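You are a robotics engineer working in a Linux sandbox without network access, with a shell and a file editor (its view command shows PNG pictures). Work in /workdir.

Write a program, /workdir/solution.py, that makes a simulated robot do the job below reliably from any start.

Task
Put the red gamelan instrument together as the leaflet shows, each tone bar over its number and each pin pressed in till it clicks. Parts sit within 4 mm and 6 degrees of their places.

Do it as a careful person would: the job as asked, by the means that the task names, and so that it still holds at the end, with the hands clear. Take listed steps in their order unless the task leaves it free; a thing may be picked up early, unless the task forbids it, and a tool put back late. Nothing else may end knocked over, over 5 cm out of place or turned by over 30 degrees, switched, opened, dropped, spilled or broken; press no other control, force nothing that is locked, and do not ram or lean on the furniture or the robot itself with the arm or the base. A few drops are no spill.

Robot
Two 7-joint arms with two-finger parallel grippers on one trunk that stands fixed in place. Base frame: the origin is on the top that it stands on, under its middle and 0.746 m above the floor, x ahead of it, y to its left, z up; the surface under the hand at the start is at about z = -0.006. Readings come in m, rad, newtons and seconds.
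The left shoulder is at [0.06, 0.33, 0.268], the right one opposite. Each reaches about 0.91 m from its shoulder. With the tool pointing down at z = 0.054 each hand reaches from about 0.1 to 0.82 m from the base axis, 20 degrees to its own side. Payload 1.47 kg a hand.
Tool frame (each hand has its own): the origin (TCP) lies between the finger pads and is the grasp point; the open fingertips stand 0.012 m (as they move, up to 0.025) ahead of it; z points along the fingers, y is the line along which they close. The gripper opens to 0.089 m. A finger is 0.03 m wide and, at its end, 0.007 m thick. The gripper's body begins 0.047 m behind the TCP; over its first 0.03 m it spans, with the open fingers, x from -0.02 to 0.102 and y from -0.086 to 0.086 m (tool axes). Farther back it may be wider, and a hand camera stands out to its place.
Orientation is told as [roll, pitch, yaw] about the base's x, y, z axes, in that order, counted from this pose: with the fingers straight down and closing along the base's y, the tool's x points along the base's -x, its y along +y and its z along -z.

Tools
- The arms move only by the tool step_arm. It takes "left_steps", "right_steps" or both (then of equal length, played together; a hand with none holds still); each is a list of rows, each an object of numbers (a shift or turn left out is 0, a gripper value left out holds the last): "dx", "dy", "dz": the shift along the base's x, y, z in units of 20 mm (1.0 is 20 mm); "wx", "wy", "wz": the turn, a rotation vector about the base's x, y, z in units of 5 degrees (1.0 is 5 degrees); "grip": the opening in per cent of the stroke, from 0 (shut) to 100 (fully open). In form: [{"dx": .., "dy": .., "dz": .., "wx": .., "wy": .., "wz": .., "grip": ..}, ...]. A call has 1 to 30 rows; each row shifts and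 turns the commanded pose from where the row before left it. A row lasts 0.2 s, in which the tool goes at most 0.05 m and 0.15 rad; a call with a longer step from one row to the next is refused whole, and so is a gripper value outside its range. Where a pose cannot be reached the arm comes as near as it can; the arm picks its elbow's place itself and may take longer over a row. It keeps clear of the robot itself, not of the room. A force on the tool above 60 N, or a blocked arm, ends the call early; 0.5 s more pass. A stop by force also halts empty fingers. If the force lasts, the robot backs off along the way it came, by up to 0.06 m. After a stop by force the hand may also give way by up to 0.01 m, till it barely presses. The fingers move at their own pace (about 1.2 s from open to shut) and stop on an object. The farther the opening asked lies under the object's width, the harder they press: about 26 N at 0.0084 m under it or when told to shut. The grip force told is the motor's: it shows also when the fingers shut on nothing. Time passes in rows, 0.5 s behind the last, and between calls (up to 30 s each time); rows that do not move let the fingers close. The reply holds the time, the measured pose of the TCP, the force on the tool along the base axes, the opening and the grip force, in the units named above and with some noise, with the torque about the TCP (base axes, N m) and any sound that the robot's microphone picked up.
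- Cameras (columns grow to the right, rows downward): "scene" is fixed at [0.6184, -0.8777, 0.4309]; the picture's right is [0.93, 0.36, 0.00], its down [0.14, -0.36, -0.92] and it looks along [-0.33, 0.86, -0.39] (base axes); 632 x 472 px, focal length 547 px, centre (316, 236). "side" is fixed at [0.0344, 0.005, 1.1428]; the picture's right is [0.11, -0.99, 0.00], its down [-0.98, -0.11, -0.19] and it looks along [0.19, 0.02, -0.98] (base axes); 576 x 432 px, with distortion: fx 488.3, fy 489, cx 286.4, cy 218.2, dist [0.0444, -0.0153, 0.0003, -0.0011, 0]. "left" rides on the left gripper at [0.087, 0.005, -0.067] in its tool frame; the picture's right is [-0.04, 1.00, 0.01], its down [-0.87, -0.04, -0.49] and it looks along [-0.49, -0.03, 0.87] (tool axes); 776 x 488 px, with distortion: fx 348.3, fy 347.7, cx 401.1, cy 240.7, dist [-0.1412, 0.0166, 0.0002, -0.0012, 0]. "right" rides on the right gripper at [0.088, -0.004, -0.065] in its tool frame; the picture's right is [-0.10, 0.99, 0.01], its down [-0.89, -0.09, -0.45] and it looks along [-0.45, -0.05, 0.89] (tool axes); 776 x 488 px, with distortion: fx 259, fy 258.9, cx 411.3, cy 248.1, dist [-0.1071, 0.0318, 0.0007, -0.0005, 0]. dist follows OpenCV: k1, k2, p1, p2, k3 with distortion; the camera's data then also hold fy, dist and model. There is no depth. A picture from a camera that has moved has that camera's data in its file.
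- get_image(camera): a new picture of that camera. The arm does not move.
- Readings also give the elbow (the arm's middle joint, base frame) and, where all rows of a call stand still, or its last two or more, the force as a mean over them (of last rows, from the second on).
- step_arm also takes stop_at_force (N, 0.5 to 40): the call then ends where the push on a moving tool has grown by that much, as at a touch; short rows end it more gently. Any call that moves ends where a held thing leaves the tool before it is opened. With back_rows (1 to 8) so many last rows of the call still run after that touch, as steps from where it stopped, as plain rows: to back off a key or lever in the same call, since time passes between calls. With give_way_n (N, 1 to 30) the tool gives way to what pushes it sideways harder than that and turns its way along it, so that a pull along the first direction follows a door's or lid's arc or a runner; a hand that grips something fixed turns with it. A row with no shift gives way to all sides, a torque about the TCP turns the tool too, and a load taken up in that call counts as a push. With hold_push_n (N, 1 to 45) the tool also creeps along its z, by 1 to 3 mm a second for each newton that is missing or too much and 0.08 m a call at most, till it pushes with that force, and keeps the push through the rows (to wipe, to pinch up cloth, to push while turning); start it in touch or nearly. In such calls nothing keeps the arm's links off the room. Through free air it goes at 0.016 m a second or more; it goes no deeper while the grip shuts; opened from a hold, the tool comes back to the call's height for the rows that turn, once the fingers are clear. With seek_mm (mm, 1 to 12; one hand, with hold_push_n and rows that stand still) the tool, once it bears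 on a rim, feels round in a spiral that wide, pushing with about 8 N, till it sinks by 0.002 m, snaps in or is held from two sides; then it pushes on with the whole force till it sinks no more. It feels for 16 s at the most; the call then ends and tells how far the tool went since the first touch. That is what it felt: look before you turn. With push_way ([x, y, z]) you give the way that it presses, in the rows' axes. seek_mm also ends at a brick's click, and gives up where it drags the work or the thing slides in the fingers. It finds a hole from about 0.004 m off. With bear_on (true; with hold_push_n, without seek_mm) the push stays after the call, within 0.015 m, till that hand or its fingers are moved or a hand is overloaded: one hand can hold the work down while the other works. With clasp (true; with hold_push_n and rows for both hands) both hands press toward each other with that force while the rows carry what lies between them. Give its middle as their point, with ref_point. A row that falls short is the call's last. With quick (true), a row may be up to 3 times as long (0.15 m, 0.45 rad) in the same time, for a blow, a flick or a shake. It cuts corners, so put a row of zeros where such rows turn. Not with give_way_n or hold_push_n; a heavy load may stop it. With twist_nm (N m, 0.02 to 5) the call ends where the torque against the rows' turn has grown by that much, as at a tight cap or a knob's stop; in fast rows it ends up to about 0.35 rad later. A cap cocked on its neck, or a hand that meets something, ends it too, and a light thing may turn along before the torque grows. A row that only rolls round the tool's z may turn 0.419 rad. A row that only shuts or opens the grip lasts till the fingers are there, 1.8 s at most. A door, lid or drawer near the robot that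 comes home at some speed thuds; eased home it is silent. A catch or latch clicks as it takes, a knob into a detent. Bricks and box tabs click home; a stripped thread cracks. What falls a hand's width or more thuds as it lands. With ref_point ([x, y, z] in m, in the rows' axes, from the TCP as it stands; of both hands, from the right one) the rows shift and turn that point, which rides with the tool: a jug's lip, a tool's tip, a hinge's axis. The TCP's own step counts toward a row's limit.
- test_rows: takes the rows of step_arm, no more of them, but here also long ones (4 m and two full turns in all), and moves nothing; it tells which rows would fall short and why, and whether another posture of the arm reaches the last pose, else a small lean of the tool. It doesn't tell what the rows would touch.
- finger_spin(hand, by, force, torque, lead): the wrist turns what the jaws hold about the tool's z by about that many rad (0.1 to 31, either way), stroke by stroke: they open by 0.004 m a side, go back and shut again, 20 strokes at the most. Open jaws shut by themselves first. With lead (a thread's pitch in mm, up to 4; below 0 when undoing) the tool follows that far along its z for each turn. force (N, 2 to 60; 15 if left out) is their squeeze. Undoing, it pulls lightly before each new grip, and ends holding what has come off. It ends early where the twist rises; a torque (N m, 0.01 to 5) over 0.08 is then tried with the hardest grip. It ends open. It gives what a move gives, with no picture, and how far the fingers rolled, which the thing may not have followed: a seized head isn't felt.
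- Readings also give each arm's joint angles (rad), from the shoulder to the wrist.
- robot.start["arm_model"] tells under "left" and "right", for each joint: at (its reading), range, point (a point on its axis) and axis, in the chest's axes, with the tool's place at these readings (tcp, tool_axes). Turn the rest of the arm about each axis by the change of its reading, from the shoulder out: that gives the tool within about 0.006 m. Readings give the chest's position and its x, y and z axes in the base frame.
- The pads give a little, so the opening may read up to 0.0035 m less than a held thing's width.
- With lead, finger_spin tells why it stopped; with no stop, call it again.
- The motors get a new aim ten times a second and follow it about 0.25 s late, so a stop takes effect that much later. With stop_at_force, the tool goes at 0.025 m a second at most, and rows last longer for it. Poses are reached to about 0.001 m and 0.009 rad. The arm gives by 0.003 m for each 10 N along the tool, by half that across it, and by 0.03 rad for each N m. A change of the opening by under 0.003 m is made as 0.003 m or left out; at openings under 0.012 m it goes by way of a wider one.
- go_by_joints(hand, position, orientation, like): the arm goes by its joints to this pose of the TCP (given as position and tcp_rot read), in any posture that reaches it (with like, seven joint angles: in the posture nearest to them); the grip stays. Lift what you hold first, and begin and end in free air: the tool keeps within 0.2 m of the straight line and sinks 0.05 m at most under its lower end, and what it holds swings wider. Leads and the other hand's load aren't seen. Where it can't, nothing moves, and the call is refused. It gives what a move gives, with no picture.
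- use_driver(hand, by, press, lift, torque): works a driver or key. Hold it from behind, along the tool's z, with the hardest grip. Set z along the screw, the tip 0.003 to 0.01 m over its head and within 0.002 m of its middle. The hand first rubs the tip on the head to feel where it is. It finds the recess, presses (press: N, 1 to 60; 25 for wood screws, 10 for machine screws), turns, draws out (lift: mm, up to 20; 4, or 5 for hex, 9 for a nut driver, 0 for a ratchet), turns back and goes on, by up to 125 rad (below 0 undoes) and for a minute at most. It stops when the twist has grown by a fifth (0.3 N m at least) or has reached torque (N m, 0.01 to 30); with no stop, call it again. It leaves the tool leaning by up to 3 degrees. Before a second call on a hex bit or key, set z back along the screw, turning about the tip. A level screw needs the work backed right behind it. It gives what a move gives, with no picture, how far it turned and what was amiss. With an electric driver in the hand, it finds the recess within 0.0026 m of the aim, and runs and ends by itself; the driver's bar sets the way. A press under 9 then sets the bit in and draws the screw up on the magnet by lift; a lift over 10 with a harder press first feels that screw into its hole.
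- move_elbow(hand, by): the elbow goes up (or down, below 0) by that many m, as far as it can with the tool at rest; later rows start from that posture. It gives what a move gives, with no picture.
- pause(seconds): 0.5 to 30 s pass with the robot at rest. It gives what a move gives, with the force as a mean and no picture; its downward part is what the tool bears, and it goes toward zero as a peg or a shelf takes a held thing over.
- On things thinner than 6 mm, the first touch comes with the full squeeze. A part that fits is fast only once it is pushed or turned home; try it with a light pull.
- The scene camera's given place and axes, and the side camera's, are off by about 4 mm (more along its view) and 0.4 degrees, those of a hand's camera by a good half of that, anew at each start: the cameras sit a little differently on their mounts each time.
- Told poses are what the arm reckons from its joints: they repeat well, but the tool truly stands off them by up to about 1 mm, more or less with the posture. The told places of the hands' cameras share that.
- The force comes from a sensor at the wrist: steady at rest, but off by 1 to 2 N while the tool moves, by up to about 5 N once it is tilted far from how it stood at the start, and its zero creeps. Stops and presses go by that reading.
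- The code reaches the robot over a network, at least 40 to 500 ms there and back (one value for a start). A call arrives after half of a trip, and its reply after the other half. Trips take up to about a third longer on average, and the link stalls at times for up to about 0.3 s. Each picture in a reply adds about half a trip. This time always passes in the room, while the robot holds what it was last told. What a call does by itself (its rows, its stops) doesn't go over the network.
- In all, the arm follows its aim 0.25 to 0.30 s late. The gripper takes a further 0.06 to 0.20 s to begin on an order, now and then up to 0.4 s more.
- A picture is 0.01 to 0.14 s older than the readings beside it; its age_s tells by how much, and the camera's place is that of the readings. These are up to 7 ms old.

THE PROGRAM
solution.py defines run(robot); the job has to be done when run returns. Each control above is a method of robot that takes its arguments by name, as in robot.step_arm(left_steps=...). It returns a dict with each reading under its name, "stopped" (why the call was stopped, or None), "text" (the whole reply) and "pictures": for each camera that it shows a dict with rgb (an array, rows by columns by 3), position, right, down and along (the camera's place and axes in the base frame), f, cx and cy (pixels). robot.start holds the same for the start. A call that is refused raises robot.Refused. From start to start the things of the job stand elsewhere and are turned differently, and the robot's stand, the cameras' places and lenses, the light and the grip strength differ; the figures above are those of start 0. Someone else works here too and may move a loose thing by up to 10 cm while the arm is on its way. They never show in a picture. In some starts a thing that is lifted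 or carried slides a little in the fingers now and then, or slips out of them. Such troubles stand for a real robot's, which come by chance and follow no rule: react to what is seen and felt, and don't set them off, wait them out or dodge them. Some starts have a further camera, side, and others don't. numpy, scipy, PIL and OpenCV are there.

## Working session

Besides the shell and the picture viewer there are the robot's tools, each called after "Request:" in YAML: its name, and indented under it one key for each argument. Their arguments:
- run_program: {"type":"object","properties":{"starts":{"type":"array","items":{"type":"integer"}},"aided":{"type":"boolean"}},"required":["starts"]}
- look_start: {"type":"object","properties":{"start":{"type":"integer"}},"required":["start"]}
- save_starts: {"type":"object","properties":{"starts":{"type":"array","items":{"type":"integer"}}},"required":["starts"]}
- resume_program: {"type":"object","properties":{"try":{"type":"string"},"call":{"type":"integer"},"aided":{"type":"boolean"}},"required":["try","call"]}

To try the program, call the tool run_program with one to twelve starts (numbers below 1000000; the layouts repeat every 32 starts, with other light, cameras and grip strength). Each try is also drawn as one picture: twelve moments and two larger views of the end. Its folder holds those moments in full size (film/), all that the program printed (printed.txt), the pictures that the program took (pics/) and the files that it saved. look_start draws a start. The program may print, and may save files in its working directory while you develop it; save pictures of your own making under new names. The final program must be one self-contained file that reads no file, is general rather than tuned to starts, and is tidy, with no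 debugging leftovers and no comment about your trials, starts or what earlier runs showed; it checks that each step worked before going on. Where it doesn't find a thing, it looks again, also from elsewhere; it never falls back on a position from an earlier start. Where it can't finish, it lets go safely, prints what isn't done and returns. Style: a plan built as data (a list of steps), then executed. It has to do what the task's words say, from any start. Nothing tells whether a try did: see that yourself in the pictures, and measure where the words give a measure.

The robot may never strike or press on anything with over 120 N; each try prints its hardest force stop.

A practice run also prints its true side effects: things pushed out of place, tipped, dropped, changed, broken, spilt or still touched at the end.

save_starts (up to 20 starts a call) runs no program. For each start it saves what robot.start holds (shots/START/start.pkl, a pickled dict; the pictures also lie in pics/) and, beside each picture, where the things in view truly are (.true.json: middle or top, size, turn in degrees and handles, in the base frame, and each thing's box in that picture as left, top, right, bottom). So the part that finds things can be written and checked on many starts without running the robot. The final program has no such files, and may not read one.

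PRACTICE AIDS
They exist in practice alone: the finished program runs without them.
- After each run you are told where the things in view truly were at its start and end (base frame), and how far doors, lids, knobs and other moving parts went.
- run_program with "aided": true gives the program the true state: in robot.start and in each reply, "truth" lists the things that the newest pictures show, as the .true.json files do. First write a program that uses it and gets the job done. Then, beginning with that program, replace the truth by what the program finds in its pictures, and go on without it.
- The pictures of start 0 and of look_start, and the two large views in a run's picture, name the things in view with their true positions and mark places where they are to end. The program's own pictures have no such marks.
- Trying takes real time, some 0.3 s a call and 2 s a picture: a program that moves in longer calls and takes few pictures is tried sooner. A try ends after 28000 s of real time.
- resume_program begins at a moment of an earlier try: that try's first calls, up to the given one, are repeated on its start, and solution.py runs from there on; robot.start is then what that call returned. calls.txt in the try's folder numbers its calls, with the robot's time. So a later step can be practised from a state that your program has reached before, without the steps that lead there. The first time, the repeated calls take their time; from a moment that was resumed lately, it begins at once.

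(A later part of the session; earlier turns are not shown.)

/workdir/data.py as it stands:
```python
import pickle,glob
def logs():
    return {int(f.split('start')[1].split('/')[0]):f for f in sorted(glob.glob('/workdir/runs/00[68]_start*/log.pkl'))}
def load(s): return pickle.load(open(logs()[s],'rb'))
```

```bash
cd /workdir && cat src/25_shape.py src/30_trough.py src/80_planner.py
```

```text
class Paint:
    """A surface colour: the mix (tint) in which it stands out, and its bounds.

    The bounds are those of a third of the log brightness, log red/green and log green/blue.
    A middling paint has more of its tint than some backgrounds, and less than others.
    """
    MEASURES = np.array([[1 / 9, 1, 0], [1 / 9, -1, 1], [1 / 9, 0, -1]])

    def __init__(self, tint, low=(-FAR,) * 3, high=(FAR,) * 3, middling=False):
        self.tint, self.low, self.high, self.middling = map(np.array, (tint, low, high, middling))

    def suits(self, colours):
        measures = colours @ self.MEASURES
        return np.clip(1 - np.maximum(self.low - measures, measures - self.high).max(-1) / 0.15, 0, 1)


class Shape:
    """How a thing looks: outlines in its xy plane, drawn out along z or, if round, spun about y.

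    Each piece is (segments, paint, depth, half, wall): how far the paint reaches inward, half the
    piece's thickness, and whether it is a wall rather than a mark on the two faces. Pieces of the
    sunk paint may be hidden while the thing stands up; trust rates them by the others and by how upright it is.
    """

    def __init__(self, pieces, scale=1.0, is_round=False, lenience=0.05, sunk=None, trust=lambda others, up: 0):
        self.is_round, self.lenience, self.trust = is_round, lenience, trust
        self.sunk = np.array([piece[1] is sunk for piece in pieces])
        self.segments = scale * np.concatenate([piece[0] for piece in pieces])
        paints, depth, self.wall = (np.array([p[k] for p in pieces for _ in p[0]]) for k in (1, 2, 4))
        half = np.concatenate([np.broadcast_to(p[3], p[0].shape[:2]) for p in pieces])
        self.paint = Paint(*zip(*((p.tint, p.low, p.high, p.middling) for p in paints)))
        self.depth, self.half = scale * depth, scale * half
        self.middles, self.lengths = self.segments.mean(1), norm(self.segments[:, 1] - self.segments[:, 0])
        self.normals = np.cross(self.segments[:, 1] - self.segments[:, 0], EZ)
        joined = norm(self.segments[:, 0] - np.roll(self.segments[:, 1], 1, 0)) < 1e-6
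        self.joins = np.arange(len(joined))[:, None] - np.c_[joined, 0 * joined]
        self.centre = (self.middles.min(0) + self.middles.max(0)) / 2
        self.radius = norm(self.middles - self.centre).max()
        self.members = np.repeat(np.eye(len(pieces)), [len(piece[0]) for piece in pieces], 0)
        self.members /= self.members.sum(0)

    def edges(self, frames, eye):
        """The segments that show from the eye."""
        if self.is_round:
            spun = axes(frames[..., :3, 1], eye - frames[..., :3, 3])[..., [1, 2, 0]]
            frames = pose(spun, frames[..., :3, 3])
        eye = (eye - frames[..., None, :3, 3]) @ frames[..., :3, :3]
        front = np.where(eye[..., 2] >= 0, 1, -1)
        wall_shows = self.wall & (((eye - self.middles) * self.normals).sum(-1) > 0)
        z = self.half * np.where(wall_shows, -front, front)[..., self.joins]
        local = self.segments + z[..., None] * EZ
        local = np.where(front[..., None, None] > 0, local, local[..., ::-1, :])
        return carry(frames, local.reshape(local.shape[:-3] + (-1, 3))).reshape(local.shape)

    def shares(self, views, frames, width):
        """How well the pictures show each piece at each pose, up to 1."""
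        total, count = np.zeros(frames.shape[:-2] + (1,)), 0.15
        for view in views:
            segments = self.edges(frames, view.eye)
            ends = view.project(segments)
            middle, along = (ends[..., 0, :] + ends[..., 1, :]) / 2, ends[..., 1, :] - ends[..., 0, :]
            zoom = view.focal[0] / norm(frames[..., None, None, :3, 3] - view.eye)
            outward = unit(along)[..., ::-1] * [-1, 1] * zoom
            inside = pick(view.log, middle - outward * np.minimum(width, self.depth)[:, None])
            contrast = ((inside - pick(view.log, middle + outward * width)) * self.paint.tint).sum(-1)
            shows = np.maximum(np.tanh(np.where(self.paint.middling, np.abs(contrast), contrast)), -0.2) * self.paint.suits(inside)
            seen = view.sees(segments[..., 0, :], middle) * norm(along) / (zoom[..., 0] * self.lengths)
            total, count = total + (shows * seen) @ self.members, count + seen @ self.members
        return np.maximum(total / count, 0 * self.sunk)

    def match(self, views, frames, width):
        """The same for the whole thing; every piece has to show."""
        shares = self.shares(views, frames, width)
        credit = self.sunk * self.trust(shares[..., ~self.sunk].mean(-1, keepdims=True), frames[..., 2, 1:2])
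        return np.exp(np.log(np.maximum(shares, credit) + self.lenience).mean(-1)) - self.lenience

    def climb(self, views, frames, widths, freedom=np.ones(6)):
        """Moves each pose to where it matches best, in random steps along the room's axes."""
        random = np.random.default_rng(0)
        for width in widths:
            twists = random.normal(size=(40, 6)) * freedom * np.repeat([0.6 * width, width / self.radius], 3)
            twists *= random.random((40, 6)) < np.linspace(0, 0.7, 40)[:, None] ** 0.5
            pivots = pose(at=carry(frames, self.centre))[:, None]
            guesses = pivots @ nudge(twists) @ inv(pivots) @ frames[:, None]
            scores = self.match(views, guesses, width)
            frames = guesses[np.arange(len(frames)), scores.argmax(1)]
        return frames, scores.max(1)

    def fit(self, views, frame, spread, reaches=(4, 3, 2, 2)):
        """The pose near frame that fits the pictures' edges, and the share of edges that it meets."""
        twist, share = fit_edges(views, lambda t, view: self.edges(frame @ nudge(t), view.eye), self.paint.tint, spread, reaches)
        return frame @ nudge(twist), share


class Blob(Shape):
    """A round patch. Unlike a band of shadow, it stands out along each of its diameters."""

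    def __init__(self, radius, paint, scale):
        rim = circle(radius, 16)
        super().__init__([(rim[k::8], paint, radius / 2, 0, False) for k in range(8)], scale)

    def match(self, views, frames, width):
        shares = self.shares(views, frames, max(width, 0.4 * self.radius))
        return 0.7 * shares.min(-1) + 0.3 * shares.mean(-1)


def best_views(views, points, count):
    """The views that show the points most fully, nearly and steeply."""
    ways = [view.eye - points.mean(0) for view in views]
    merits = [view.sees(points).mean() ** 3 * unit(way)[2] ** 2 / norm(way) for view, way in zip(views, ways)]
    return [views[k] for k in np.argsort(merits)[::-1][:count] if merits[k] > 0.2 * max(merits)]


def top_few(frames, scores, count):
    return frames[np.argsort(-scores)[:count]]


# --------------------------------------------------------------------------
# The things' shapes at scale 1. The trough's frame lies in the middle of its
# top: x runs from place 1 to place 7, y from the sockets to the posts.
# --------------------------------------------------------------------------

TROUGH_HALF, TROUGH_HEIGHT, MORTISE_X, PIN_ENGAGED = (0.245, 0.075), 0.0555, 0.222, 0.0135
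BAR_X = (np.arange(7) - 3) * 0.058
BAR_HOLE_Y = np.linspace(0.054, 0.033, 7)


def trough_shape(*mortises):
    pits = [rectangle(0.1997, 0.0138, 0.02)]
    pits += [rectangle(0.009, 0.0141, 0.005) + [x, 0, 0] for x in mortises]
    pits += [rectangle(0.0027, 0.0027, 0.003) + [x, -y, 0] for x, y in zip(BAR_X, BAR_HOLE_Y)]
    rope = rectangle(0.196, 0.0031, 0.018) + [0, 0, 0.0037]
    ropes = [rope + side * (0.0335 - 0.0604 * rope[..., :1]) * EY for side in (1, -1)]
    return Shape([(rectangle(*TROUGH_HALF, 0.015), Paint(2 * RED), 0.02, 0, False),
                  (np.concatenate(pits), Paint(-2 * RED), 0.003, 0, False),
                  (np.concatenate(ropes), Paint(2 * GREEN), 0.003, 0, False)])


TROUGH, PLAIN_TROUGH = trough_shape(-MORTISE_X, MORTISE_X), trough_shape()
TROUGH_TOP = Shape([(rectangle(*TROUGH_HALF, 0.04), Paint(RED - GREEN), 0.015, 0, False),
                    (rectangle(*TROUGH_HALF, 0.04), Paint(RED), 0.015, 0, False)])
LEAFLET = Shape([(rectangle(0.21, 0.151, 0.03) + 0.151 * EY, Paint(RED + 0.5 * BLUE), 0.008, 0, False)])
LEAFLET_SLOPE = 60 * DEGREE
PAPER = np.array([0.043, 0.017, -0.06])
TABLE_HALF = (0.425, 0.65)
TABLE = Shape([(rectangle(*TABLE_HALF, 0.04), Paint((-3, 1.5, 1.5)), 0.03, 0, False)])


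def trough_boxes():
    """The trough's body, its front shelf, the two cradles and the posts."""
    return ([box((-0.245, 0.245), (-0.075, 0.075), (-0.07, 0)), box((-0.085, 0.085), (-0.127, 0), (-0.07, -0.042))]
            + [box((x - 0.005, x + 0.005), (-0.121, -0.095), (-0.07, -0.014)) for x in (-0.035, 0.035)]
            + [box((-0.003, 0.003), (-0.003, 0.003), (0, 0.023)) + [x, y, 0] for x, y in zip(BAR_X, BAR_HOLE_Y)])


# --------------------------------------------------------------------------
# Choosing grasps and postures. Costs of NEVER or more rule an option out.
# --------------------------------------------------------------------------

NEVER, STANDOFF, LEAST_OPENING, COLUMN_BERTH, LANE = 1000.0, 0.05, 0.0125, 0.115, 0.047
Way = namedtuple("Way", "cost hand grasp opening postures")
Goal = namedtuple("Goal", "cost tool postures")
Meeting = namedtuple("Meeting", "cost grasp postures")


def backed(tools, by):
    return tools @ pose(at=-by * EZ)


def lean(tools):
    return np.arccos(np.clip(-tools[..., 2, 2], -1, 1))


def eased(width, margin=0.004):
    """The opening that leaves a margin on each side of this width."""
    return np.clip(width + 2 * margin, LEAST_OPENING, STROKE)


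def cheapest(options, default=None):
    return min(options, key=lambda option: option[0], default=default)


def hands_gap(*grasps):
    """The gap between two hands, each given by its pose and by the width that it grips."""
    hands = [(tool, eased(width, 0.006)) for tool, width in grasps]
    gap = ball_gap(*(place_balls(tool, hand_balls(opening)[6:]) for tool, opening in hands))
    for (tool, opening), (other, other_opening) in itertools.permutations(hands):
        points = carry(inv(other) @ tool, hand_points(np.array([opening]))[0])
        gap = min(gap, *(Solid(corners).distance(points).min() for corners in hand_boxes(other_opening, 0)))
    return gap


class Planner:
    def __init__(self, body, room, stock):
        self.body, self.room, self.stock = body, room, stock
        self.misses, self.rests = [], []

    def missed(self, part):
        """How many tries at this part have failed."""
        return sum(norm(miss[:3, 3] - part.points).min() < 0.036 for miss in self.misses) if part else 0

    def crowding(self, tools, openings, part=None, clutter=None):
        """The cost of how near the hand comes to the table and to all things but the part; each miss widens the berth."""
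        points, middle = carry(tools, hand_points(openings)), tools[:, :3, 3].mean(0)

        def clearance(parts):
            others = cloud(other for other in parts if other is not part)
            gap, short = finger_clearance(carry(inv(tools), others[norm(others - middle) < 0.09]), openings)
            return np.minimum(gap, KDTree(others).query(points, distance_upper_bound=0.02)[0].min(1) - MM), short

        arms = self.body.arms.values()
        solids = [solid for solid in self.room.fixtures + sum((arm.foot for arm in arms), []) if solid.distance(middle) < 0.14]
        balls = [ball for ball in np.concatenate([MAST] + [arm.column for arm in arms]) if norm(ball[:3] - middle) < 0.16]
        (seated, loose), shorts = zip(clearance(self.room.seated), clearance(self.stock.believed))
        fixed = np.min([seated] + [solid.distance(points).min(1) for solid in solids]
                       + [norm(points - ball[:3]).min(1) - ball[3] for ball in balls], 0)
        wood = clutter.distance(points).min(1) - 0.002 * self.missed(part) if clutter else FAR
        floor = points[..., 2].min(1) - self.room.table_z
        return (NEVER * ((fixed < -MM) | (floor < 0.3 * MM)) + 4 * np.exp(-np.maximum(fixed, -MM) / 0.002)
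                + 5 * np.exp(-np.maximum(loose, 0) / 0.0015) + (np.maximum(*shorts) / 0.003) ** 2
                + np.interp(wood / MM, (-12, -6, -3, 0, 3, 10), (26, 16, 7, 2, 0.6, 0)))

    def descents(self, hand, tools, standoffs, load=None):
        """Postures for coming down by way of the standoffs to the tool poses, and their costs."""
        postures, good = self.body.reach(hand, [self.body.hover(standoffs, load), standoffs, tools], low=True)
        span = np.min([norm(tools[:, :2, 3] - arm.shoulder[:2]) for arm in self.body.arms.values()], 0)
        fold, roll = postures[..., 3].max(1), np.abs(postures[:, -1, 6])
        strain = np.maximum(np.c_[COLUMN_BERTH - span, fold - 3.09, roll - 2.4], 0) @ (500, 20, 4)
        return postures, NEVER * ~good + 0.1 * self.body.effort(hand, postures) + 1.5 * lean(tools) + strain

    def landing(self, hand, kind, tool_in_part, width, seat):
        """The best way for a hand that holds a part like this to bring it down on the seat."""
        tools = seat @ kind.spins @ tool_in_part
        tools = tools[lean(tools) <= max(lean(tools).min(), 0.6)]
        postures, costs = self.descents(hand, tools, shifted(tools, STANDOFF * EZ), Part(kind, inv(tool_in_part)))
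        costs = costs + self.crowding(tools, np.full(len(tools), eased(width)))
        costs = costs + isinstance(kind, Pin) * np.abs(tools[:, :3, 0] @ self.room.trough[:3, 0])
        return Goal(costs.min(), tools[costs.argmin()], postures[costs.argmin()])

    def fittings(self, hand, kind, seat, square_to=EX):
        """The grasps, closing square to that line, with which the hand gets a part to the seat; each with its landing."""
        grasps = kind.grasps[kind.grasps["use"] == FIT]
        askew = np.abs(grasps["tool"][:, :3, 1] @ square_to)
        for grasp in sorted(grasps[askew < askew.min() + 0.01], key=lambda grasp: grasp["cost"]):
            goal = self.landing(hand, kind, grasp["tool"], grasp["width"], seat)
            if goal.cost < NEVER:
                yield grasp, goal

    def allow_for(self, kind, seat):
        """Each arm gives the other's shoulder a wide berth, unless neither would then get to the seat."""
        self.body.berth = WIDE_BERTH
        if not any(next(self.fittings(hand, kind, seat), None) for hand in HANDS):
            self.body.berth = NARROW_BERTH

    def meeting(self, giver, kind, tool_in_part, width, seat):
        """The grasp with which the other hand takes the part over, and both hands' postures for that."""
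        body, taker = self.body, OTHER[giver]
        fittings = ((grasp, goal) for grasp, goal in self.fittings(taker, kind, seat, tool_in_part[:3, 1])
                    if hands_gap((tool_in_part, width), (grasp["tool"], grasp["width"])) > MM)
        places = box((0.3, 0.38), (-0.1, 0, 0.1), self.room.table_z + np.array([0.185, 0.22, 0.28]))
        turns, options = pose(Rotation.random(4000, body.random).as_matrix()), [(NEVER, Meeting(NEVER, None, None))]
        for grasp, goal in itertools.islice(fittings, 2):
            holds = {giver: tool_in_part, taker: grasp["tool"]}
            ease = sum((turns @ hold)[:, :3, 2] @ ((0.15, -0.6, -0.8) * SIDE[hand]) for hand, hold in holds.items())
            frames = shifted(top_few(turns, ease, 30)[:, None], places).reshape(-1, 4, 4)
            costs, postures = np.linspace(0, 0.5, len(frames)) + 10 * frames[:, 2, 3] + goal.cost, {}
            for hand, hold in holds.items():
                postures[hand], good = body.reach(hand, [backed(frames @ hold, STANDOFF), frames @ hold])
                bend = postures[hand][..., 5].min(1)
                costs += NEVER * ~good + 0.3 * body.effort(hand, postures[hand]) + 2 * (bend < STRAIGHT_WRIST) + 2 * (bend < 0)
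            for hand in holds:
                links, other = body.bulk(hand, postures[hand][:, 1])[:, :13], body.bulk(OTHER[hand], postures[OTHER[hand]][:, 1])
                costs += NEVER * (ball_gap(links, other) < 0.02)
            postures = {hand: q[costs.argmin()] for hand, q in postures.items()}
            options.append((costs.min(), Meeting(grasp["cost"] + goal.cost, grasp, postures)))
        return cheapest(options)[1]

    def pickups(self, part, use, clutter):
        """The ways to pick the part up for that use, the best first."""
        grasps = part.kind.grasps[part.kind.grasps["use"] == use]
        grasps = np.repeat(grasps[lean(part.frame @ grasps["tool"]) < 0.8], 2)
        tools, snug = part.frame @ grasps["tool"], np.arange(len(grasps)) % 2
        openings = eased(grasps["width"], np.where(snug, 0.003, 0.006))
        costs, ways = grasps["cost"] + 0.4 * snug, []
        for miss in self.misses:
            turned = np.minimum(angle_between(tools, miss), angle_between(tools, miss @ HALF_TURN))
            costs += 2.5 * np.exp(-(norm(tools[:, :3, 3] - miss[:3, 3]) / 0.015) ** 2 - (turned / 0.4) ** 2)
        for batch in np.array_split(np.argsort(costs + 1.5 * lean(tools)), len(costs) // 400 + 1):
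            bound = min([way.cost + 5 * (use == FIT) + 0.5 for way in ways], default=NEVER)
            if len(batch) and costs[batch].min() < bound:
                costs[batch] += self.crowding(tools[batch], openings[batch], part, clutter)
            batch = batch[costs[batch] < bound]
            for hand in HANDS if len(batch) else []:
                postures, extra = self.descents(hand, tools[batch], backed(tools[batch], STANDOFF))
                ways += [Way(costs[k] + more, hand, grasps[k], openings[k], q) for k, more, q in zip(batch, extra, postures) if more < NEVER]
        return sorted(ways, key=lambda way: way.cost)

    def choose(self, part, seat, clutter):
        """The best way to pick the part up so that it gets to the seat, or at least to a better place."""
        best, uses = Way(NEVER, *[None] * 4), [(FIT, 0, 120), (PASS, 0.5, 6)] * (seat is not None and not part.vague)
        shifts = len(self.rests) * any(norm(rest - part.centre) < 0.09 for rest in self.rests)
        for use, trouble, tries in [*uses, (SHIFT, part.kind.shift_cost + 3 * shifts, 1)]:
            patience = dict.fromkeys(HANDS, tries)
            for way in self.pickups(part, use, clutter) if trouble < best.cost else []:
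                cost, hold = way.cost + trouble, (way.hand, part.kind, way.grasp["tool"], way.grasp["width"], seat)
                if cost < best.cost and patience[way.hand] > 0:
                    onward = 0 if use == SHIFT else (self.landing if use == FIT else self.meeting)(*hold).cost
                    patience[way.hand] -= 1 if onward >= NEVER else 6
                    if onward < NEVER:
                        best = cheapest([best, way._replace(cost=cost + min(onward, 4))])
        return best

    def easiest(self, clutters, seat):
        """Which of these parts is best picked up, and the way; the arms come closer to each other only if they must."""
        part, way = min(((part, self.choose(part, seat, clutter)) for part, clutter in clutters.items()), key=lambda option: option[1].cost)
        if way.cost < NEVER or self.body.berth == NARROW_BERTH:
            return part, way
        self.body.berth = NARROW_BERTH
        return self.easiest(clutters, seat)

    def wedging(self, part, clutter):
        """The hand, and its goal, for getting shut fingers between the trough and a long block that hems the part in."""
        trough, side = self.room.trough, TROUGH_HALF[1] * self.room.scale
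        x, y, _ = carry(inv(trough), part.centre)
        feet = trough @ pose(at=box(x + np.linspace(-0.06, 0.06, 7), [side], [self.room.table_z - trough[2, 3]]))
        feet = feet[(clutter.distance(carry(feet, box((-0.045, 0, 0.045), [LANE], [0.012]))) < 0).all(1)]
        if not (0 < y - side < LANE and len(feet)):
            return None, Goal(NEVER, None, None)
        out, up, yaw, slant = combos(np.arange(9, 26, 1.5) * MM, (0.004, 0.017), around(4), (0.04, -0.13, -0.26))
        tips = feet[:, None] @ pose(turn(EX, slant) @ turn(EZ, yaw) @ TOOL_DOWN, np.c_[0 * out, out, up])
        tools = backed(tips.reshape(-1, 4, 4), tip_reach(0))
        toppling = np.tile(100 * up - 25 * slant, len(feet))
        costs, options = self.crowding(tools, np.zeros(len(tools)), None, clutter) + toppling, []
        for hand in HANDS:
            postures, extra = self.descents(hand, tools, backed(tools, STANDOFF))
            best = np.argmin(costs + extra)
            options.append((hand, Goal((costs + extra)[best], tools[best], postures[best])))
        return min(options, key=lambda option: option[1].cost)

    def resting_place(self, hand, load, attitude):
        """Where to set a load down, with the tool in that attitude: on the bare table, in reach of both hands."""
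        tips = hand_points(np.array([self.body.opening(hand)]))[0]
        lowest = carry(pose(attitude), np.concatenate([load.points, tips]))[:, 2].min()
        tools = level_poses(np.arange(0.1, 0.7, 0.02), np.arange(-0.7, 0.7, 0.025), self.room.table_z - lowest, range(0, 360, 20))
        tools = tools @ pose(attitude)
        footprint = np.concatenate([load.points[::len(load.points) // 30], box((-0.02, 0.02), (-0.035, 0, 0.035), [0.02])])
        room = self.stock.elbow_room(carry(tools, footprint)).min(1)
        spans = np.array([norm(tools[:, :2, 3] - arm.shoulder[:2]) for arm in self.body.arms.values()])
        costs = 0.08 / (room + MM) + 2 * spans.max(0) + np.minimum(60 * np.maximum(np.abs(spans - 0.46) - 0.21, 0), 4).sum(0)
        costs += 2 * norm(tools[:, :2, 3] - self.body.tool(hand)[:2, 3])
        costs += NEVER * ((room < 0.004) | (np.abs(spans[HANDS.index(hand)] - 0.46) > 0.26))
        for shunned in [MAST[5], *self.rests]:
            costs += 3 * np.exp(-(norm(tools[:, :2, 3] - shunned[:2]) / 0.1) ** 2)
        best = np.argsort(costs)[np.unique(np.geomspace(200, 8000, 1500).astype(int)) - 200]
        postures, extra = self.descents(hand, tools[best], shifted(tools[best], STANDOFF * EZ), load)
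        costs = costs[best] + extra
        return Goal(costs.min(), tools[best][costs.argmin()], postures[costs.argmin()])
```

```bash
cd /workdir && cat src/60_body.py; cat dev.py; cat exp/inject.py; cat exp/vw.py; cat lg
```

```text
# --------------------------------------------------------------------------
# Moving and looking
# --------------------------------------------------------------------------

NOWHERE, EMPTY = np.array([[FAR, FAR, FAR, 0]]), 0.0015
WIDE_BERTH, NARROW_BERTH = 0.125, 0.065


class Body:
    """The robot's controls. Moves through free air are checked against the room and the robot."""

    def __init__(self, robot, room):
        self.robot, self.room, self.now, self.heard = robot, room, robot.start, ""
        self.arms = {hand: Arm(hand, robot.start) for hand in HANDS}
        self.loads, self.berth, self.random = dict.fromkeys(HANDS), WIDE_BERTH, np.random.default_rng(0)
        self.mounts = {hand: inv(self.tool(hand)) @ self.look(hand).frame for hand in HANDS}

    def call(self, control, **arguments):
        widths = {hand: self.opening(hand) for hand, load in self.loads.items() if load}
        try:
            self.now = getattr(self.robot, control)(**arguments)
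        except self.robot.Refused as refusal:
            raise NoWay(f"{control} was refused: {refusal}") from refusal
        self.heard += self.now.get("heard") or ""
        for hand, width in widths.items():
            if self.opening(hand) < max(0.7 * width, EMPTY) or f"({hand} hand): the held thing left" in (self.now["stopped"] or ""):
                raise Slip(f"the {self.loads[hand].kind.name} slipped")

    def tool(self, hand):
        rot = Rotation.from_euler("xyz", self.now[f"{hand}_tcp_rot"]).as_matrix()
        return pose(rot @ TOOL_DOWN, self.now[f"{hand}_position"])

    def off_by(self, hand, goal):
        """How far the tool is from that pose; a turn counts by how far it moves the wrist."""
        return norm(twist_between(self.tool(hand), goal) * np.repeat([1, 0.1], 3))

    def joints(self, hand):
        return np.array(self.now[f"{hand}_joint angles"])

    def opening(self, hand):
        return np.clip(self.now[f"{hand}_gripper_width"], 0, STROKE)

    def force(self, hand):
        return np.array(self.now[f"{hand}_contact_force"])

    def bulk(self, hand, q=None):
        """Balls round the arm's links, the hand and its load."""
        q = self.joints(hand)[None] if q is None else q
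        balls, load = hand_balls(self.opening(hand)), self.loads[hand]
        if load:
            balls = np.concatenate([balls, np.c_[load.corners, np.full(8, MM)]])
        return np.concatenate([self.arms[hand].link_balls(q), place_balls(self.arms[hand].chain(q)[0], balls)], 1)

    def gap(self, hand, q, low=False):
        """How clear the postures are of all but the other arm; low leaves out the fingers and the clutter."""
        balls, other = self.bulk(hand, q), self.arms[OTHER[hand]]
        trunk = np.concatenate([MAST, other.column, [[*other.shoulder, self.berth]]])
        floating = balls[:, :13] if low else balls
        if low:
            balls = np.concatenate([balls[:, :13], balls[:, 19:27]], 1)
        own = np.minimum(ball_gap(balls[:, 12:], self.arms[hand].column), ball_gap(balls[:, 12:], balls[:, :5]))
        return np.min([self.room.gap(balls), (floating[..., 2] - floating[..., 3]).min(1) - self.room.ceiling,
                       ball_gap(balls, trunk), own - (0.008 if low else 0.015)], 0)

    def reach(self, hand, stages, low=False):
        """Postures for ways that pass through the stages' poses, and which ways are good."""
        q, good = self.arms[hand].solve(stages[0])
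        good &= self.gap(hand, q) > 0.004
        postures = [q]
        for goals in stages[1:]:
            q = q.copy()
            if good.any():
                q[good], fine = self.arms[hand].solve(goals[good], q[good])
                good[good] = fine & (self.gap(hand, q[good], low) > 0.002) & (np.abs(q - postures[-1])[good].max(1) < 1.3)
            postures.append(q)
        return np.stack(postures, 1), good

    def elbow_may_lag(self, hand, postures):
        """Whether the elbow keeps clear of the walls even if, as the tool glides, the first joint stays behind."""
        lagging = np.c_[postures[:, 0, 0], postures[:, -1, 1:]]
        return self.room.gap(self.arms[hand].link_balls(lagging)[:, :7]) > 0

    def effort(self, hand, postures):
        return np.abs(postures[:, 0] - self.joints(hand)).max(1) + 0.5 * np.abs(postures[:, :, 4]).max(1)

    def hover(self, tools, load=None):
        """The tool poses, raised till the hand and its load are over the clutter."""
        balls = place_balls(tools, hand_balls(STROKE))
        lowest = np.minimum((balls[..., 2] - balls[..., 3]).min(-1), tools[..., 2, 3] - 0.033)
        if load:
            lowest = np.minimum(lowest, carry(tools, load.corners)[..., 2].min(-1))
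        return shifted(tools, np.maximum(self.room.ceiling + 0.016 - lowest, 0)[..., None] * EZ)

    def leg_is_free(self, hand, starts, ends, mind_other):
        """For each leg: whether the joints can go straight, as go_by_joints asks.

        A leg that starts too near to something has to lead away; it comes no nearer to the other arm than its ends are.
        """
        q = np.linspace(starts, ends, 21, axis=1)
        flat = q.reshape(-1, 7)
        gaps, way = self.gap(hand, flat).reshape(q.shape[:2]), self.arms[hand].chain(flat)[0][:, :3, 3].reshape(len(q), -1, 3)
        free = (gaps > 0.002 + np.minimum(gaps[:, :1] - 0.004, 0) * np.clip(np.linspace(1.5, 0, 21), 0, 1)).all(1)
        if mind_other:
            gaps = ball_gap(self.bulk(hand, flat), self.bulk(OTHER[hand])).reshape(q.shape[:2])
            free &= gaps.min(1) > np.minimum(gaps[:, [0, -1]].min(1) - 0.002, 0.052)
        return (free & (way[..., 2].min(1) > way[:, [0, -1], 2].min(1) - 0.04)
                & (norm(way - np.linspace(way[:, 0], way[:, -1], 21, axis=1)).max(1) < 0.17))

    def route(self, hand, goal, mind_other, direct=True):
        """Postures that lead to the goal, directly or by way of up to two others."""
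        start, arm = self.joints(hand), self.arms[hand]
        if direct and self.leg_is_free(hand, start[None], goal[None], mind_other)[0]:
            return [goal]
        for outreach, spread, count in itertools.product((0.14, -FAR), (0.15, 0.3, 0.5, 0.8), (1, 2)):
            vias = np.linspace(start, goal, count + 2)[1:-1] if count == 1 else np.array([start, goal])
            vias = vias + spread * (self.random.normal(size=(30, count, 7)) * [1, 1, 0, 1, 0.7, 0.7, 1] - [0, 1, 0, 0, 0, 0, 0])
            vias = np.clip(vias, arm.range[:, 0] + 0.15, arm.range[:, 1] - 0.15)
            ways = np.concatenate([np.tile(start, (30, 1, 1)), vias, np.tile(goal, (30, 1, 1))], 1)
            flat = vias.reshape(-1, 7)
            clear = (self.gap(hand, flat) > 0.02) & (flat[:, 3] > 0.75) & (np.abs(flat[:, 5]) > 0.35) & (arm.outreach(flat) > outreach)
            if mind_other:
                clear &= ball_gap(self.bulk(hand, flat), self.bulk(OTHER[hand])) > 0.07
            ways = ways[clear.reshape(30, count).all(1)]
            for leg in range(count + 1):
                if len(ways):
                    ways = ways[self.leg_is_free(hand, ways[:, leg], ways[:, leg + 1], mind_other)]
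            if len(ways):
                return list(ways[np.abs(np.diff(ways, axis=1)).max(2).sum(1).argmin(), 1:])
        raise NoWay(f"the {hand} arm finds no free way")

    def swing(self, hand, q):
        tool = self.arms[hand].chain(q[None])[0][0]
        self.call("go_by_joints", hand=hand, position=tool[:3, 3].tolist(), like=q.tolist(),
                  orientation=Rotation.from_matrix(tool[:3, :3] @ TOOL_DOWN).as_euler("xyz").tolist())
        if self.now["stopped"]:
            raise Setback(f"the {hand} arm was stopped: {self.now['stopped']}")

    def follow(self, hand, route):
        """Goes from posture to posture; where the robot won't go by its joints, the tool glides along the same way."""
        for q in route:
            try:
                self.swing(hand, q)
            except NoWay:
                if q[5] < STRAIGHT_WRIST:
                    raise
                for tool in self.arms[hand].chain(np.linspace(self.joints(hand), q, 6)[1:])[0]:
                    self.move(hand, tool)
                    if self.off_by(hand, tool) > 0.01:
                        raise

    def park(self, hand, clear_of=NOWHERE, sight=NOWHERE):
        """Folds the arm away over its own foot, clear of these balls and, if it can, of the line of sight."""
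        arm = self.arms[hand]
        radius, angle, z = combos((0.22, 0.3, 0.42), np.arange(-60, 151, 15) * DEGREE, (0.36, 0.56, 0.68))
        places = arm.shoulder * [1, 1, 0] + radius[:, None] * heading(angle * np.sign(arm.shoulder[1])) + z[:, None] * EZ
        q, _ = arm.solve(pose(TOOL_DOWN, places))
        q[:, 6] = np.clip(self.joints(hand)[6], -2, 2)
        gaps = np.array([min(ball_gap(balls, clear_of), *ball_gap(balls, self.bulk(OTHER[hand]))) for balls in self.bulk(hand, q)])
        costs = (np.abs(angle - 0.7) + 2 * radius + np.abs(z - 0.56) - 20 * np.minimum(gaps, 0.1)
                 - 8 * np.minimum(ball_gap(self.bulk(hand, q)[:, 8:], sight), 0.05))
        clear = (gaps > 0.015) & (self.gap(hand, q) > 0.02) & (q[:, 3] > 0.75)
        self.rise(hand)
        for goal in top_few(q[clear], -costs[clear], 8):
            with suppress(NoWay):
                return self.follow(hand, self.route(hand, goal, True))
        raise NoWay(f"the {hand} arm cannot get out of the way")

    def travel(self, hand, postures, sight=NOWHERE):
        """Goes to the first posture, with the other arm out of the way of all of them and of the line of sight."""
        self.rise(hand)
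        for direct in (True, False, False):
            route = self.route(hand, postures[0], False, direct)
            stops = np.array([self.joints(hand), *route, *postures[1:]])
            balls = self.bulk(hand, np.linspace(stops[:-1], stops[1:], 12).reshape(-1, 7)).reshape(-1, 4)
            other = self.bulk(OTHER[hand])[0]
            with suppress(NoWay):
                if ball_gap(other, balls) < 0.075 or ball_gap(other[8:], sight) < 0:
                    self.park(OTHER[hand], balls, sight)
                return self.follow(hand, route)
        raise NoWay(f"the {hand} arm does not get there")

    def step(self, hand, twist, speed, **options):
        """Shifts and turns the tool's aim evenly; tells why it was stopped, if it was."""
        count = int(np.clip(np.ceil(max(norm(twist[:3]) / (0.2 * speed), norm(twist[3:]) / 0.11)), 1, 30))
        row = dict(zip(("dx", "dy", "dz", "wx", "wy", "wz"), (twist / np.repeat([0.02, 5 * DEGREE], 3) / count).tolist()))
        self.call("step_arm", **{f"{hand}_steps": [row] * count}, **options)
        return self.now["stopped"]

    def glide(self, hand, goal, speed=0.15, **options):
        return self.step(hand, twist_between(self.tool(hand), goal), speed, **options)

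    def move(self, hand, goal, speed=0.15, **options):
        """A glide that has to get through."""
        if self.glide(hand, goal, speed, **options):
            raise Setback(f"the {hand} hand was stopped: {self.now['stopped']}")

    def rise(self, hand):
        tool = self.tool(hand)
        goal = self.hover(tool, self.loads[hand])
        if goal[2, 3] > tool[2, 3] + 0.008:
            self.move(hand, goal)

    def grip(self, hand, opening):
        if abs(self.opening(hand) - opening) > 0.001:
            self.call("step_arm", **{f"{hand}_steps": [{"grip": float(np.clip(100 * opening / STROKE, 0, 100))}]})
        return self.opening(hand)

    def look(self, camera):
        """A new picture, with the robot, the trough and the leaflet marked as standing in its way."""
        solids, balls = list(self.room.screens), [MAST]
        for hand, arm in self.arms.items():
            solids += [Solid(carry(self.tool(hand), corners)) for corners in hand_boxes(self.opening(hand), 0.002)]
            bulk = self.bulk(hand)[0]
            balls += [arm.column, bulk[:13]] + [bulk[19:27]] * (hand != camera)
        view = View(camera, self.robot.get_image(camera=camera)["pictures"][camera], solids, np.concatenate(balls))
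        if camera in self.room.camera_fixes:
            view.correct(*self.room.camera_fixes[camera])
        return view

    def sweep(self, hands, target, offsets, across=np.zeros(3)):
        """Pictures of the target from near these offsets from it, if it can be with that line across them."""
        dx, dy, dz, roll = combos((0, -0.05, 0.05, -0.11, 0.11), (0, -0.06, 0.06, -0.13, 0.13), (0, 0.06), around(12))
        aside, options = np.c_[dx, dy, dz], []
        for hand in hands:
            eyes = target + np.array(offsets)[:, None] + aside
            tools = pose(axes(target - eyes, heading(roll)) @ turn(EX, -0.17), eyes) @ inv(self.mounts[hand])
            postures, good = self.reach(hand, tools)
            good &= self.elbow_may_lag(hand, postures)
            cramp = np.maximum(0.17 - np.min([self.arms[hand].outreach(q) for q in postures.swapaxes(0, 1)], 0), 0)
            costs = (self.effort(hand, postures) + 40 * norm(aside) + 60 * cramp + self.random.random(len(good)) * 0.4
                     + 10 * max(norm((target - self.arms[hand].shoulder)[:2]), 0.45) + 4 * np.abs(tools[0, :, :3, 0] @ across))
            options += [(costs[k], hand, postures[k], tools[:, k]) for k in top_few(np.flatnonzero(good), -costs[good], 2)]
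        for _, hand, postures, tools in sorted(options, key=lambda option: option[0]):
            with suppress(NoWay):
                self.travel(hand, postures, np.linspace([*target, 0.12], [*(target + np.mean(offsets, 0)), 0.07], 5))
                views = [self.look(hand)]
                for tool in tools[1:]:
                    self.move(hand, tool)
                    views.append(self.look(hand))
                return views
        raise NoWay("no camera gets a view of the place")


import glob,pickle,sys,time
from data import *
from mont import mont
_src=''.join(open(f).read() for f in sorted(glob.glob('/workdir/'+__import__('os').environ.get('SRC','src')+'/*.py')))+'\nOPT = {}\n'+open('/workdir/tap.py').read()
open('/tmp/all.py','w').write(_src); exec(compile(_src,'/tmp/all.py','exec'))
def ev(run,n): return undump(glob.glob(f'/workdir/runs/{run}/d/e{n}_*')[0])
def evs(run,name): return sorted(glob.glob(f'/workdir/runs/{run}/d/e*_{name}.gz'),key=lambda f:(f.split('/')[3],int(f.split('/e')[-1].split('_')[0])))
np.set_printoptions(precision=3,suppress=True,linewidth=170)
def tool_of(st,h): return pose(Rotation.from_euler('xyz',st[h+'_tcp_rot']).as_matrix()@TOOL_DOWN,st[h+'_position'])
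def views_of(s):
    L=load(s); st0=pickle.load(open(f'/workdir/shots/{s}/start.pkl','rb')); arms={h:Arm(h,st0) for h in HANDS}; out=[]
    for p in L:
        st=p['state']; h=p['cam']; o=OTHER[h]
        balls=np.concatenate([MAST]+[a.column for a in arms.values()]+[arms[k].link_balls(np.array([st[k+'_joint angles']]))[0] for k in HANDS]+[place_balls(tool_of(st,o),hand_balls(0.089))])
        v=View(h,p,[Solid(carry(tool_of(st,h),b)) for b in hand_boxes(st[h+'_gripper_width'],0.003)],balls); v.tag=p['tag']; v.raw=p['rgb']; v.state=st; out.append(v)
    import tru
    return out,tru.truth(s)
def draw(v,segs,scale=2,col=(255,255,255),im=None):
    if im is None: im=cv2.resize(np.ascontiguousarray(v.raw[...,::-1]),None,fx=scale,fy=scale,interpolation=cv2.INTER_CUBIC)
    P=((v.project(segs)+0.5)*scale-0.5)*16
    for (a,b),ok in zip(P.astype(int),v.sees(segs.mean(1))):
        if ok and a.min()>0 and b.min()>0: cv2.line(im,tuple(a),tuple(((a+b)//2)),col,1,cv2.LINE_AA,4)
    return im
def crop(v,im,p,r,scale=2,out=None):
    c=v.project(np.asarray(p))*scale; r=int(r/norm(p-v.eye)*v.focal[0]*scale)
    c=cv2.getRectSubPix(im,(2*r,2*r),tuple(np.clip(c,0,np.array(im.shape[1::-1])-1).astype(float)))
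    return c if out is None else cv2.resize(c,(out,out),interpolation=cv2.INTER_CUBIC if out>2*r else cv2.INTER_AREA)
def quick_cal(V,t):
    sc=t['size'][0]/0.49; yaw=np.radians(t['yaw'])
    F=pose(turn(EZ,yaw),[*t['centre'][:2],t['foot_top_z'][0]+0.0555*sc])@pose(at=[0,0.025*sc,0])
    def model(p,v):
        k=5+6*HANDS.index(v.camera)
        return carry(v.frame@inv(nudge(p[k:k+6]))@inv(v.frame)@F@pose(turn(EZ,p[3])*(sc+p[4]),p[:3]),TROUGH.segments)
    m=[2*MM,2*MM,3*MM,.005,.005,.005]
    p,q=fit_edges(V,model,TROUGH.paint.tint,[.01,.01,.01,.03,.002]+m+m,[8,6,4,3,2,2])
    for v in V: k=5+6*HANDS.index(v.camera); v.frame=v.frame@nudge(p[k:k+6])
    return F@pose(turn(EZ,p[3]),p[:3]),sc+p[4]
def plane(v,F,sc,xr,yr,res,step=None):
    xs=np.arange(xr[0],xr[1],res); ys=np.arange(yr[1],yr[0],-res)
    X=carry(F,np.stack([*np.meshgrid(xs,ys),np.zeros((len(ys),len(xs)))],-1)*MM*sc); uv=v.project(X).astype(np.float32)
    im=cv2.remap(np.ascontiguousarray(v.raw[...,::-1]),uv[...,0],uv[...,1],cv2.INTER_CUBIC)
    if step:
        for x in np.arange(np.ceil(xr[0]/step)*step,xr[1],step):
            c=int(round((x-xr[0])/res)); im[::5,min(c,im.shape[1]-1)]=255; cv2.putText(im,f'{x:.0f}',(c,10),0,0.35,(0,255,255),1)
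        for y in np.arange(np.ceil(yr[0]/step)*step,yr[1],step):
            r=int(round((yr[1]-y)/res)); im[min(r,im.shape[0]-1),::5]=255; cv2.putText(im,f'{y:.0f}',(0,r),0,0.35,(0,255,255),1)
    return im
import os
def prepared(s):
    f=f'/tmp/prep{s}.pkl'
    if os.path.exists(f):
        D,tr,F,sc=pickle.load(open(f,'rb')); V=[]
        for d in D:
            v=View.__new__(View); v.__dict__.update(d); v.rgb=cv2.GaussianBlur(v.raw.astype(np.float32),(0,0),0.6); v.log=np.log(v.rgb+12); V.append(v)
        return V,tr,F,sc
    import tru
    V,tr=views_of(s); room=Room(); O=[v for v in V if v.tag=='over']; room.find_trough(O); room.find_furniture(O,[Arm(h,tru.start(s)) for h in HANDS])
    for v in V: v.block(room.screens)
    room.calibrate(V); F,sc=room.trough,room.scale
    pickle.dump(([{k:x for k,x in v.__dict__.items() if k not in('rgb','log')} for v in V],tr,F,sc),open(f,'wb')); return V,tr,F,sc
def pic(run,n):
    return cv2.imdecode(pickle.load(open(f'/workdir/runs/{run}/d/v{n}.pkl','rb'))[1]['rgb'],1)[...,::-1].copy()
def over(v,parts,scale=1,im=None,col=(255,0,255)):
    for p in parts: im=draw(v,p.kind.shape.edges(p.frame,v.eye),scale,col,im)
    return im
def raw_view(run,n,job):
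    cam,p=pickle.load(open(f'/workdir/runs/{run}/d/v{n}.pkl','rb')); p['rgb']=cv2.imdecode(p['rgb'],1); v=View(cam,p,[],MAST[:1]); v.raw=p['rgb']
    if cam in job.room.camera_fixes: v.correct(*job.room.camera_fixes[cam])
    return v
import json
def pic_view(job,run,name,opening=0.0):
    f=f'/workdir/runs/{run}/pics/{name}'; p=json.load(open(f+'.json')); p['rgb']=cv2.imread(f+'.png')[...,::-1]; h=name.split('_')[1]
    for k in ('position','right','down','along','dist'): p[k]=np.array(p[k])
    T=pose(axes(p['along'],p['right']),p['position'])@inv(job.body.mounts[h])
    v=View(h,p,list(job.room.screens)+[Solid(carry(T,c)) for c in hand_boxes(opening,0.002)],np.concatenate([MAST]+[a.column for a in job.body.arms.values()]))
    v.correct(*job.room.camera_fixes[h]); v.raw=p['rgb']; return v
_insert, _execute, DONE = Job.insert, Job.execute, set()
RNG = np.random.default_rng(5)
def mode(): return int(os.path.basename(os.getcwd()).split('start')[-1]) % 2
def insert(self, hand, step):
    b = self.body
    def drop(*a):
        b.__dict__.pop('look', None); self.__dict__.pop('creep', None)
        if mode(): b.move(hand, shifted(b.tool(hand), np.r_[RNG.uniform(-0.025, 0.025, 2), -0.03]))
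        b.now = b.robot.step_arm(**{f'{hand}_steps': [{'grip': min(100, 100 * (b.opening(hand) + 0.01) / STROKE)}]})
        raise Slip('injected')
    if step.task not in DONE:
        DONE.add(step.task)
        if mode(): self.creep = drop
        else: b.look = drop
    try: return _insert(self, hand, step)
    finally: b.__dict__.pop('look', None); self.__dict__.pop('creep', None)
def execute(self, plan):
    blank = Bar.blank; Bar.blank = lambda *a: True
    for step in plan[:1]:
        self.attempt('flip', lambda: self.set_down(self.fetch(step.kind, self.room.place(step.seat), None)))
    Bar.blank = blank
    _execute(self, plan)
Job.insert, Job.execute = insert, execute
from dev import *
ims=[]
for a in sys.argv[2:]:
    r,e,x,y,z,rad=a.split(','); V=ev(r,e)['args'][1]; p=np.array([x,y,z],float)*MM
    for v in V[:3]: ims.append(crop(v,cv2.resize(np.ascontiguousarray(v.raw[...,::-1]),None,fx=2,fy=2,interpolation=cv2.INTER_CUBIC),p,float(rad)*MM,2,250))
mont(ims,'/workdir/v/'+sys.argv[1]+'.png',6)
#!/bin/bash
# lg run from to : log lines by call number
awk -v a=$2 -v b=$3 '{n=substr($1,2)+0; if(n>=a&&n<=b) print}' runs/$1/log.txt | sed "s/{'stopped': .stopped in row \([0-9]*\) ([a-z]* hand): the force on the tool changed.*tool got./STOP\1/; s/   \. / /; s/\[ */[/g; s/  */ /g; s/stop_at_f/sf/" | cut -c1-${4:-170}
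```

```bash
cd /workdir && ls runs | tail -12; for s in 160 165 170 171; do echo == $s; grep -v '^$' runs/042_start$s/printed.txt | cut -c1-170 | head -50; done
```

```text
040_start176
040_start178
040_start180
040_start181
040_start182
040_start183
041_start174
041_start175
042_start160
042_start165
042_start170
042_start171
== 160
Trying to lay tone bar 3 over its number: the tone bar 3 slipped
Trying to lay tone bar 3 over its number: injected
Trying to lay tone bar 4 over its number: injected
Trying to press in the pin of tone bar 3: injected
Trying to press in the pin of tone bar 4: injected
Trying to press in the pin of tone bar 4: the pin does not go in
Trying to fit the left scroll: injected
Trying to lay the mallet in its cradles: injected
The instrument is complete.
real 1974 cpu 236 sim 1151 calls 552 MB 326
== 165
Trying to lay tone bar 3 over its number: injected
Trying to lay tone bar 4 over its number: injected
Trying to press in the pin of tone bar 3: injected
Trying to press in the pin of tone bar 3: the fingers did not get hold of the pin
Trying to press in the pin of tone bar 4: injected
Trying to fit the left scroll: injected
Trying to lay the mallet in its cradles: injected
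The instrument is complete.
real 2365 cpu 324 sim 1432 calls 700 MB 338
== 170
Trying to lay tone bar 3 over its number: injected
Trying to lay tone bar 4 over its number: injected
Trying to press in the pin of tone bar 3: injected
Trying to press in the pin of tone bar 3: the pin does not go in
Trying to press in the pin of tone bar 4: injected
Trying to press in the pin of tone bar 4: the pin does not go in
Trying to fit the left scroll: injected
Trying to lay the mallet in its cradles: injected
The instrument is complete.
real 2169 cpu 275 sim 1212 calls 661 MB 330
== 171
Trying to lay tone bar 3 over its number: injected
Trying to lay tone bar 4 over its number: injected
Trying to press in the pin of tone bar 3: injected
Trying to press in the pin of tone bar 4: injected
Trying to fit the left scroll: injected
Trying to lay the mallet in its cradles: injected
Trying to lay the mallet in its cradles: the mallet slipped
Trying to lay the mallet in its cradles: the fingers did not get hold of the mallet
Trying to lay the mallet in its cradles: the fingers cannot get at the mallet
Trying to lay the mallet in its cradles: the fingers cannot get at the mallet
Trying to lay the mallet in its cradles: the fingers cannot get at the mallet
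Trying to lay the mallet in its cradles: the fingers cannot get at the mallet
Trying to lay the mallet in its cradles: the fingers cannot get at the mallet
Trying to lay the mallet in its cradles: the fingers cannot get at the mallet
Trying to lay the mallet in its cradles: the fingers cannot get at the mallet
Trying to lay the mallet in its cradles: the fingers cannot get at the mallet
Trying to lay the mallet in its cradles: the fingers cannot get at the mallet
Not done: lay the mallet in its cradles; check the finished instrument
real 2601 cpu 404 sim 1575 calls 822 MB 340
```

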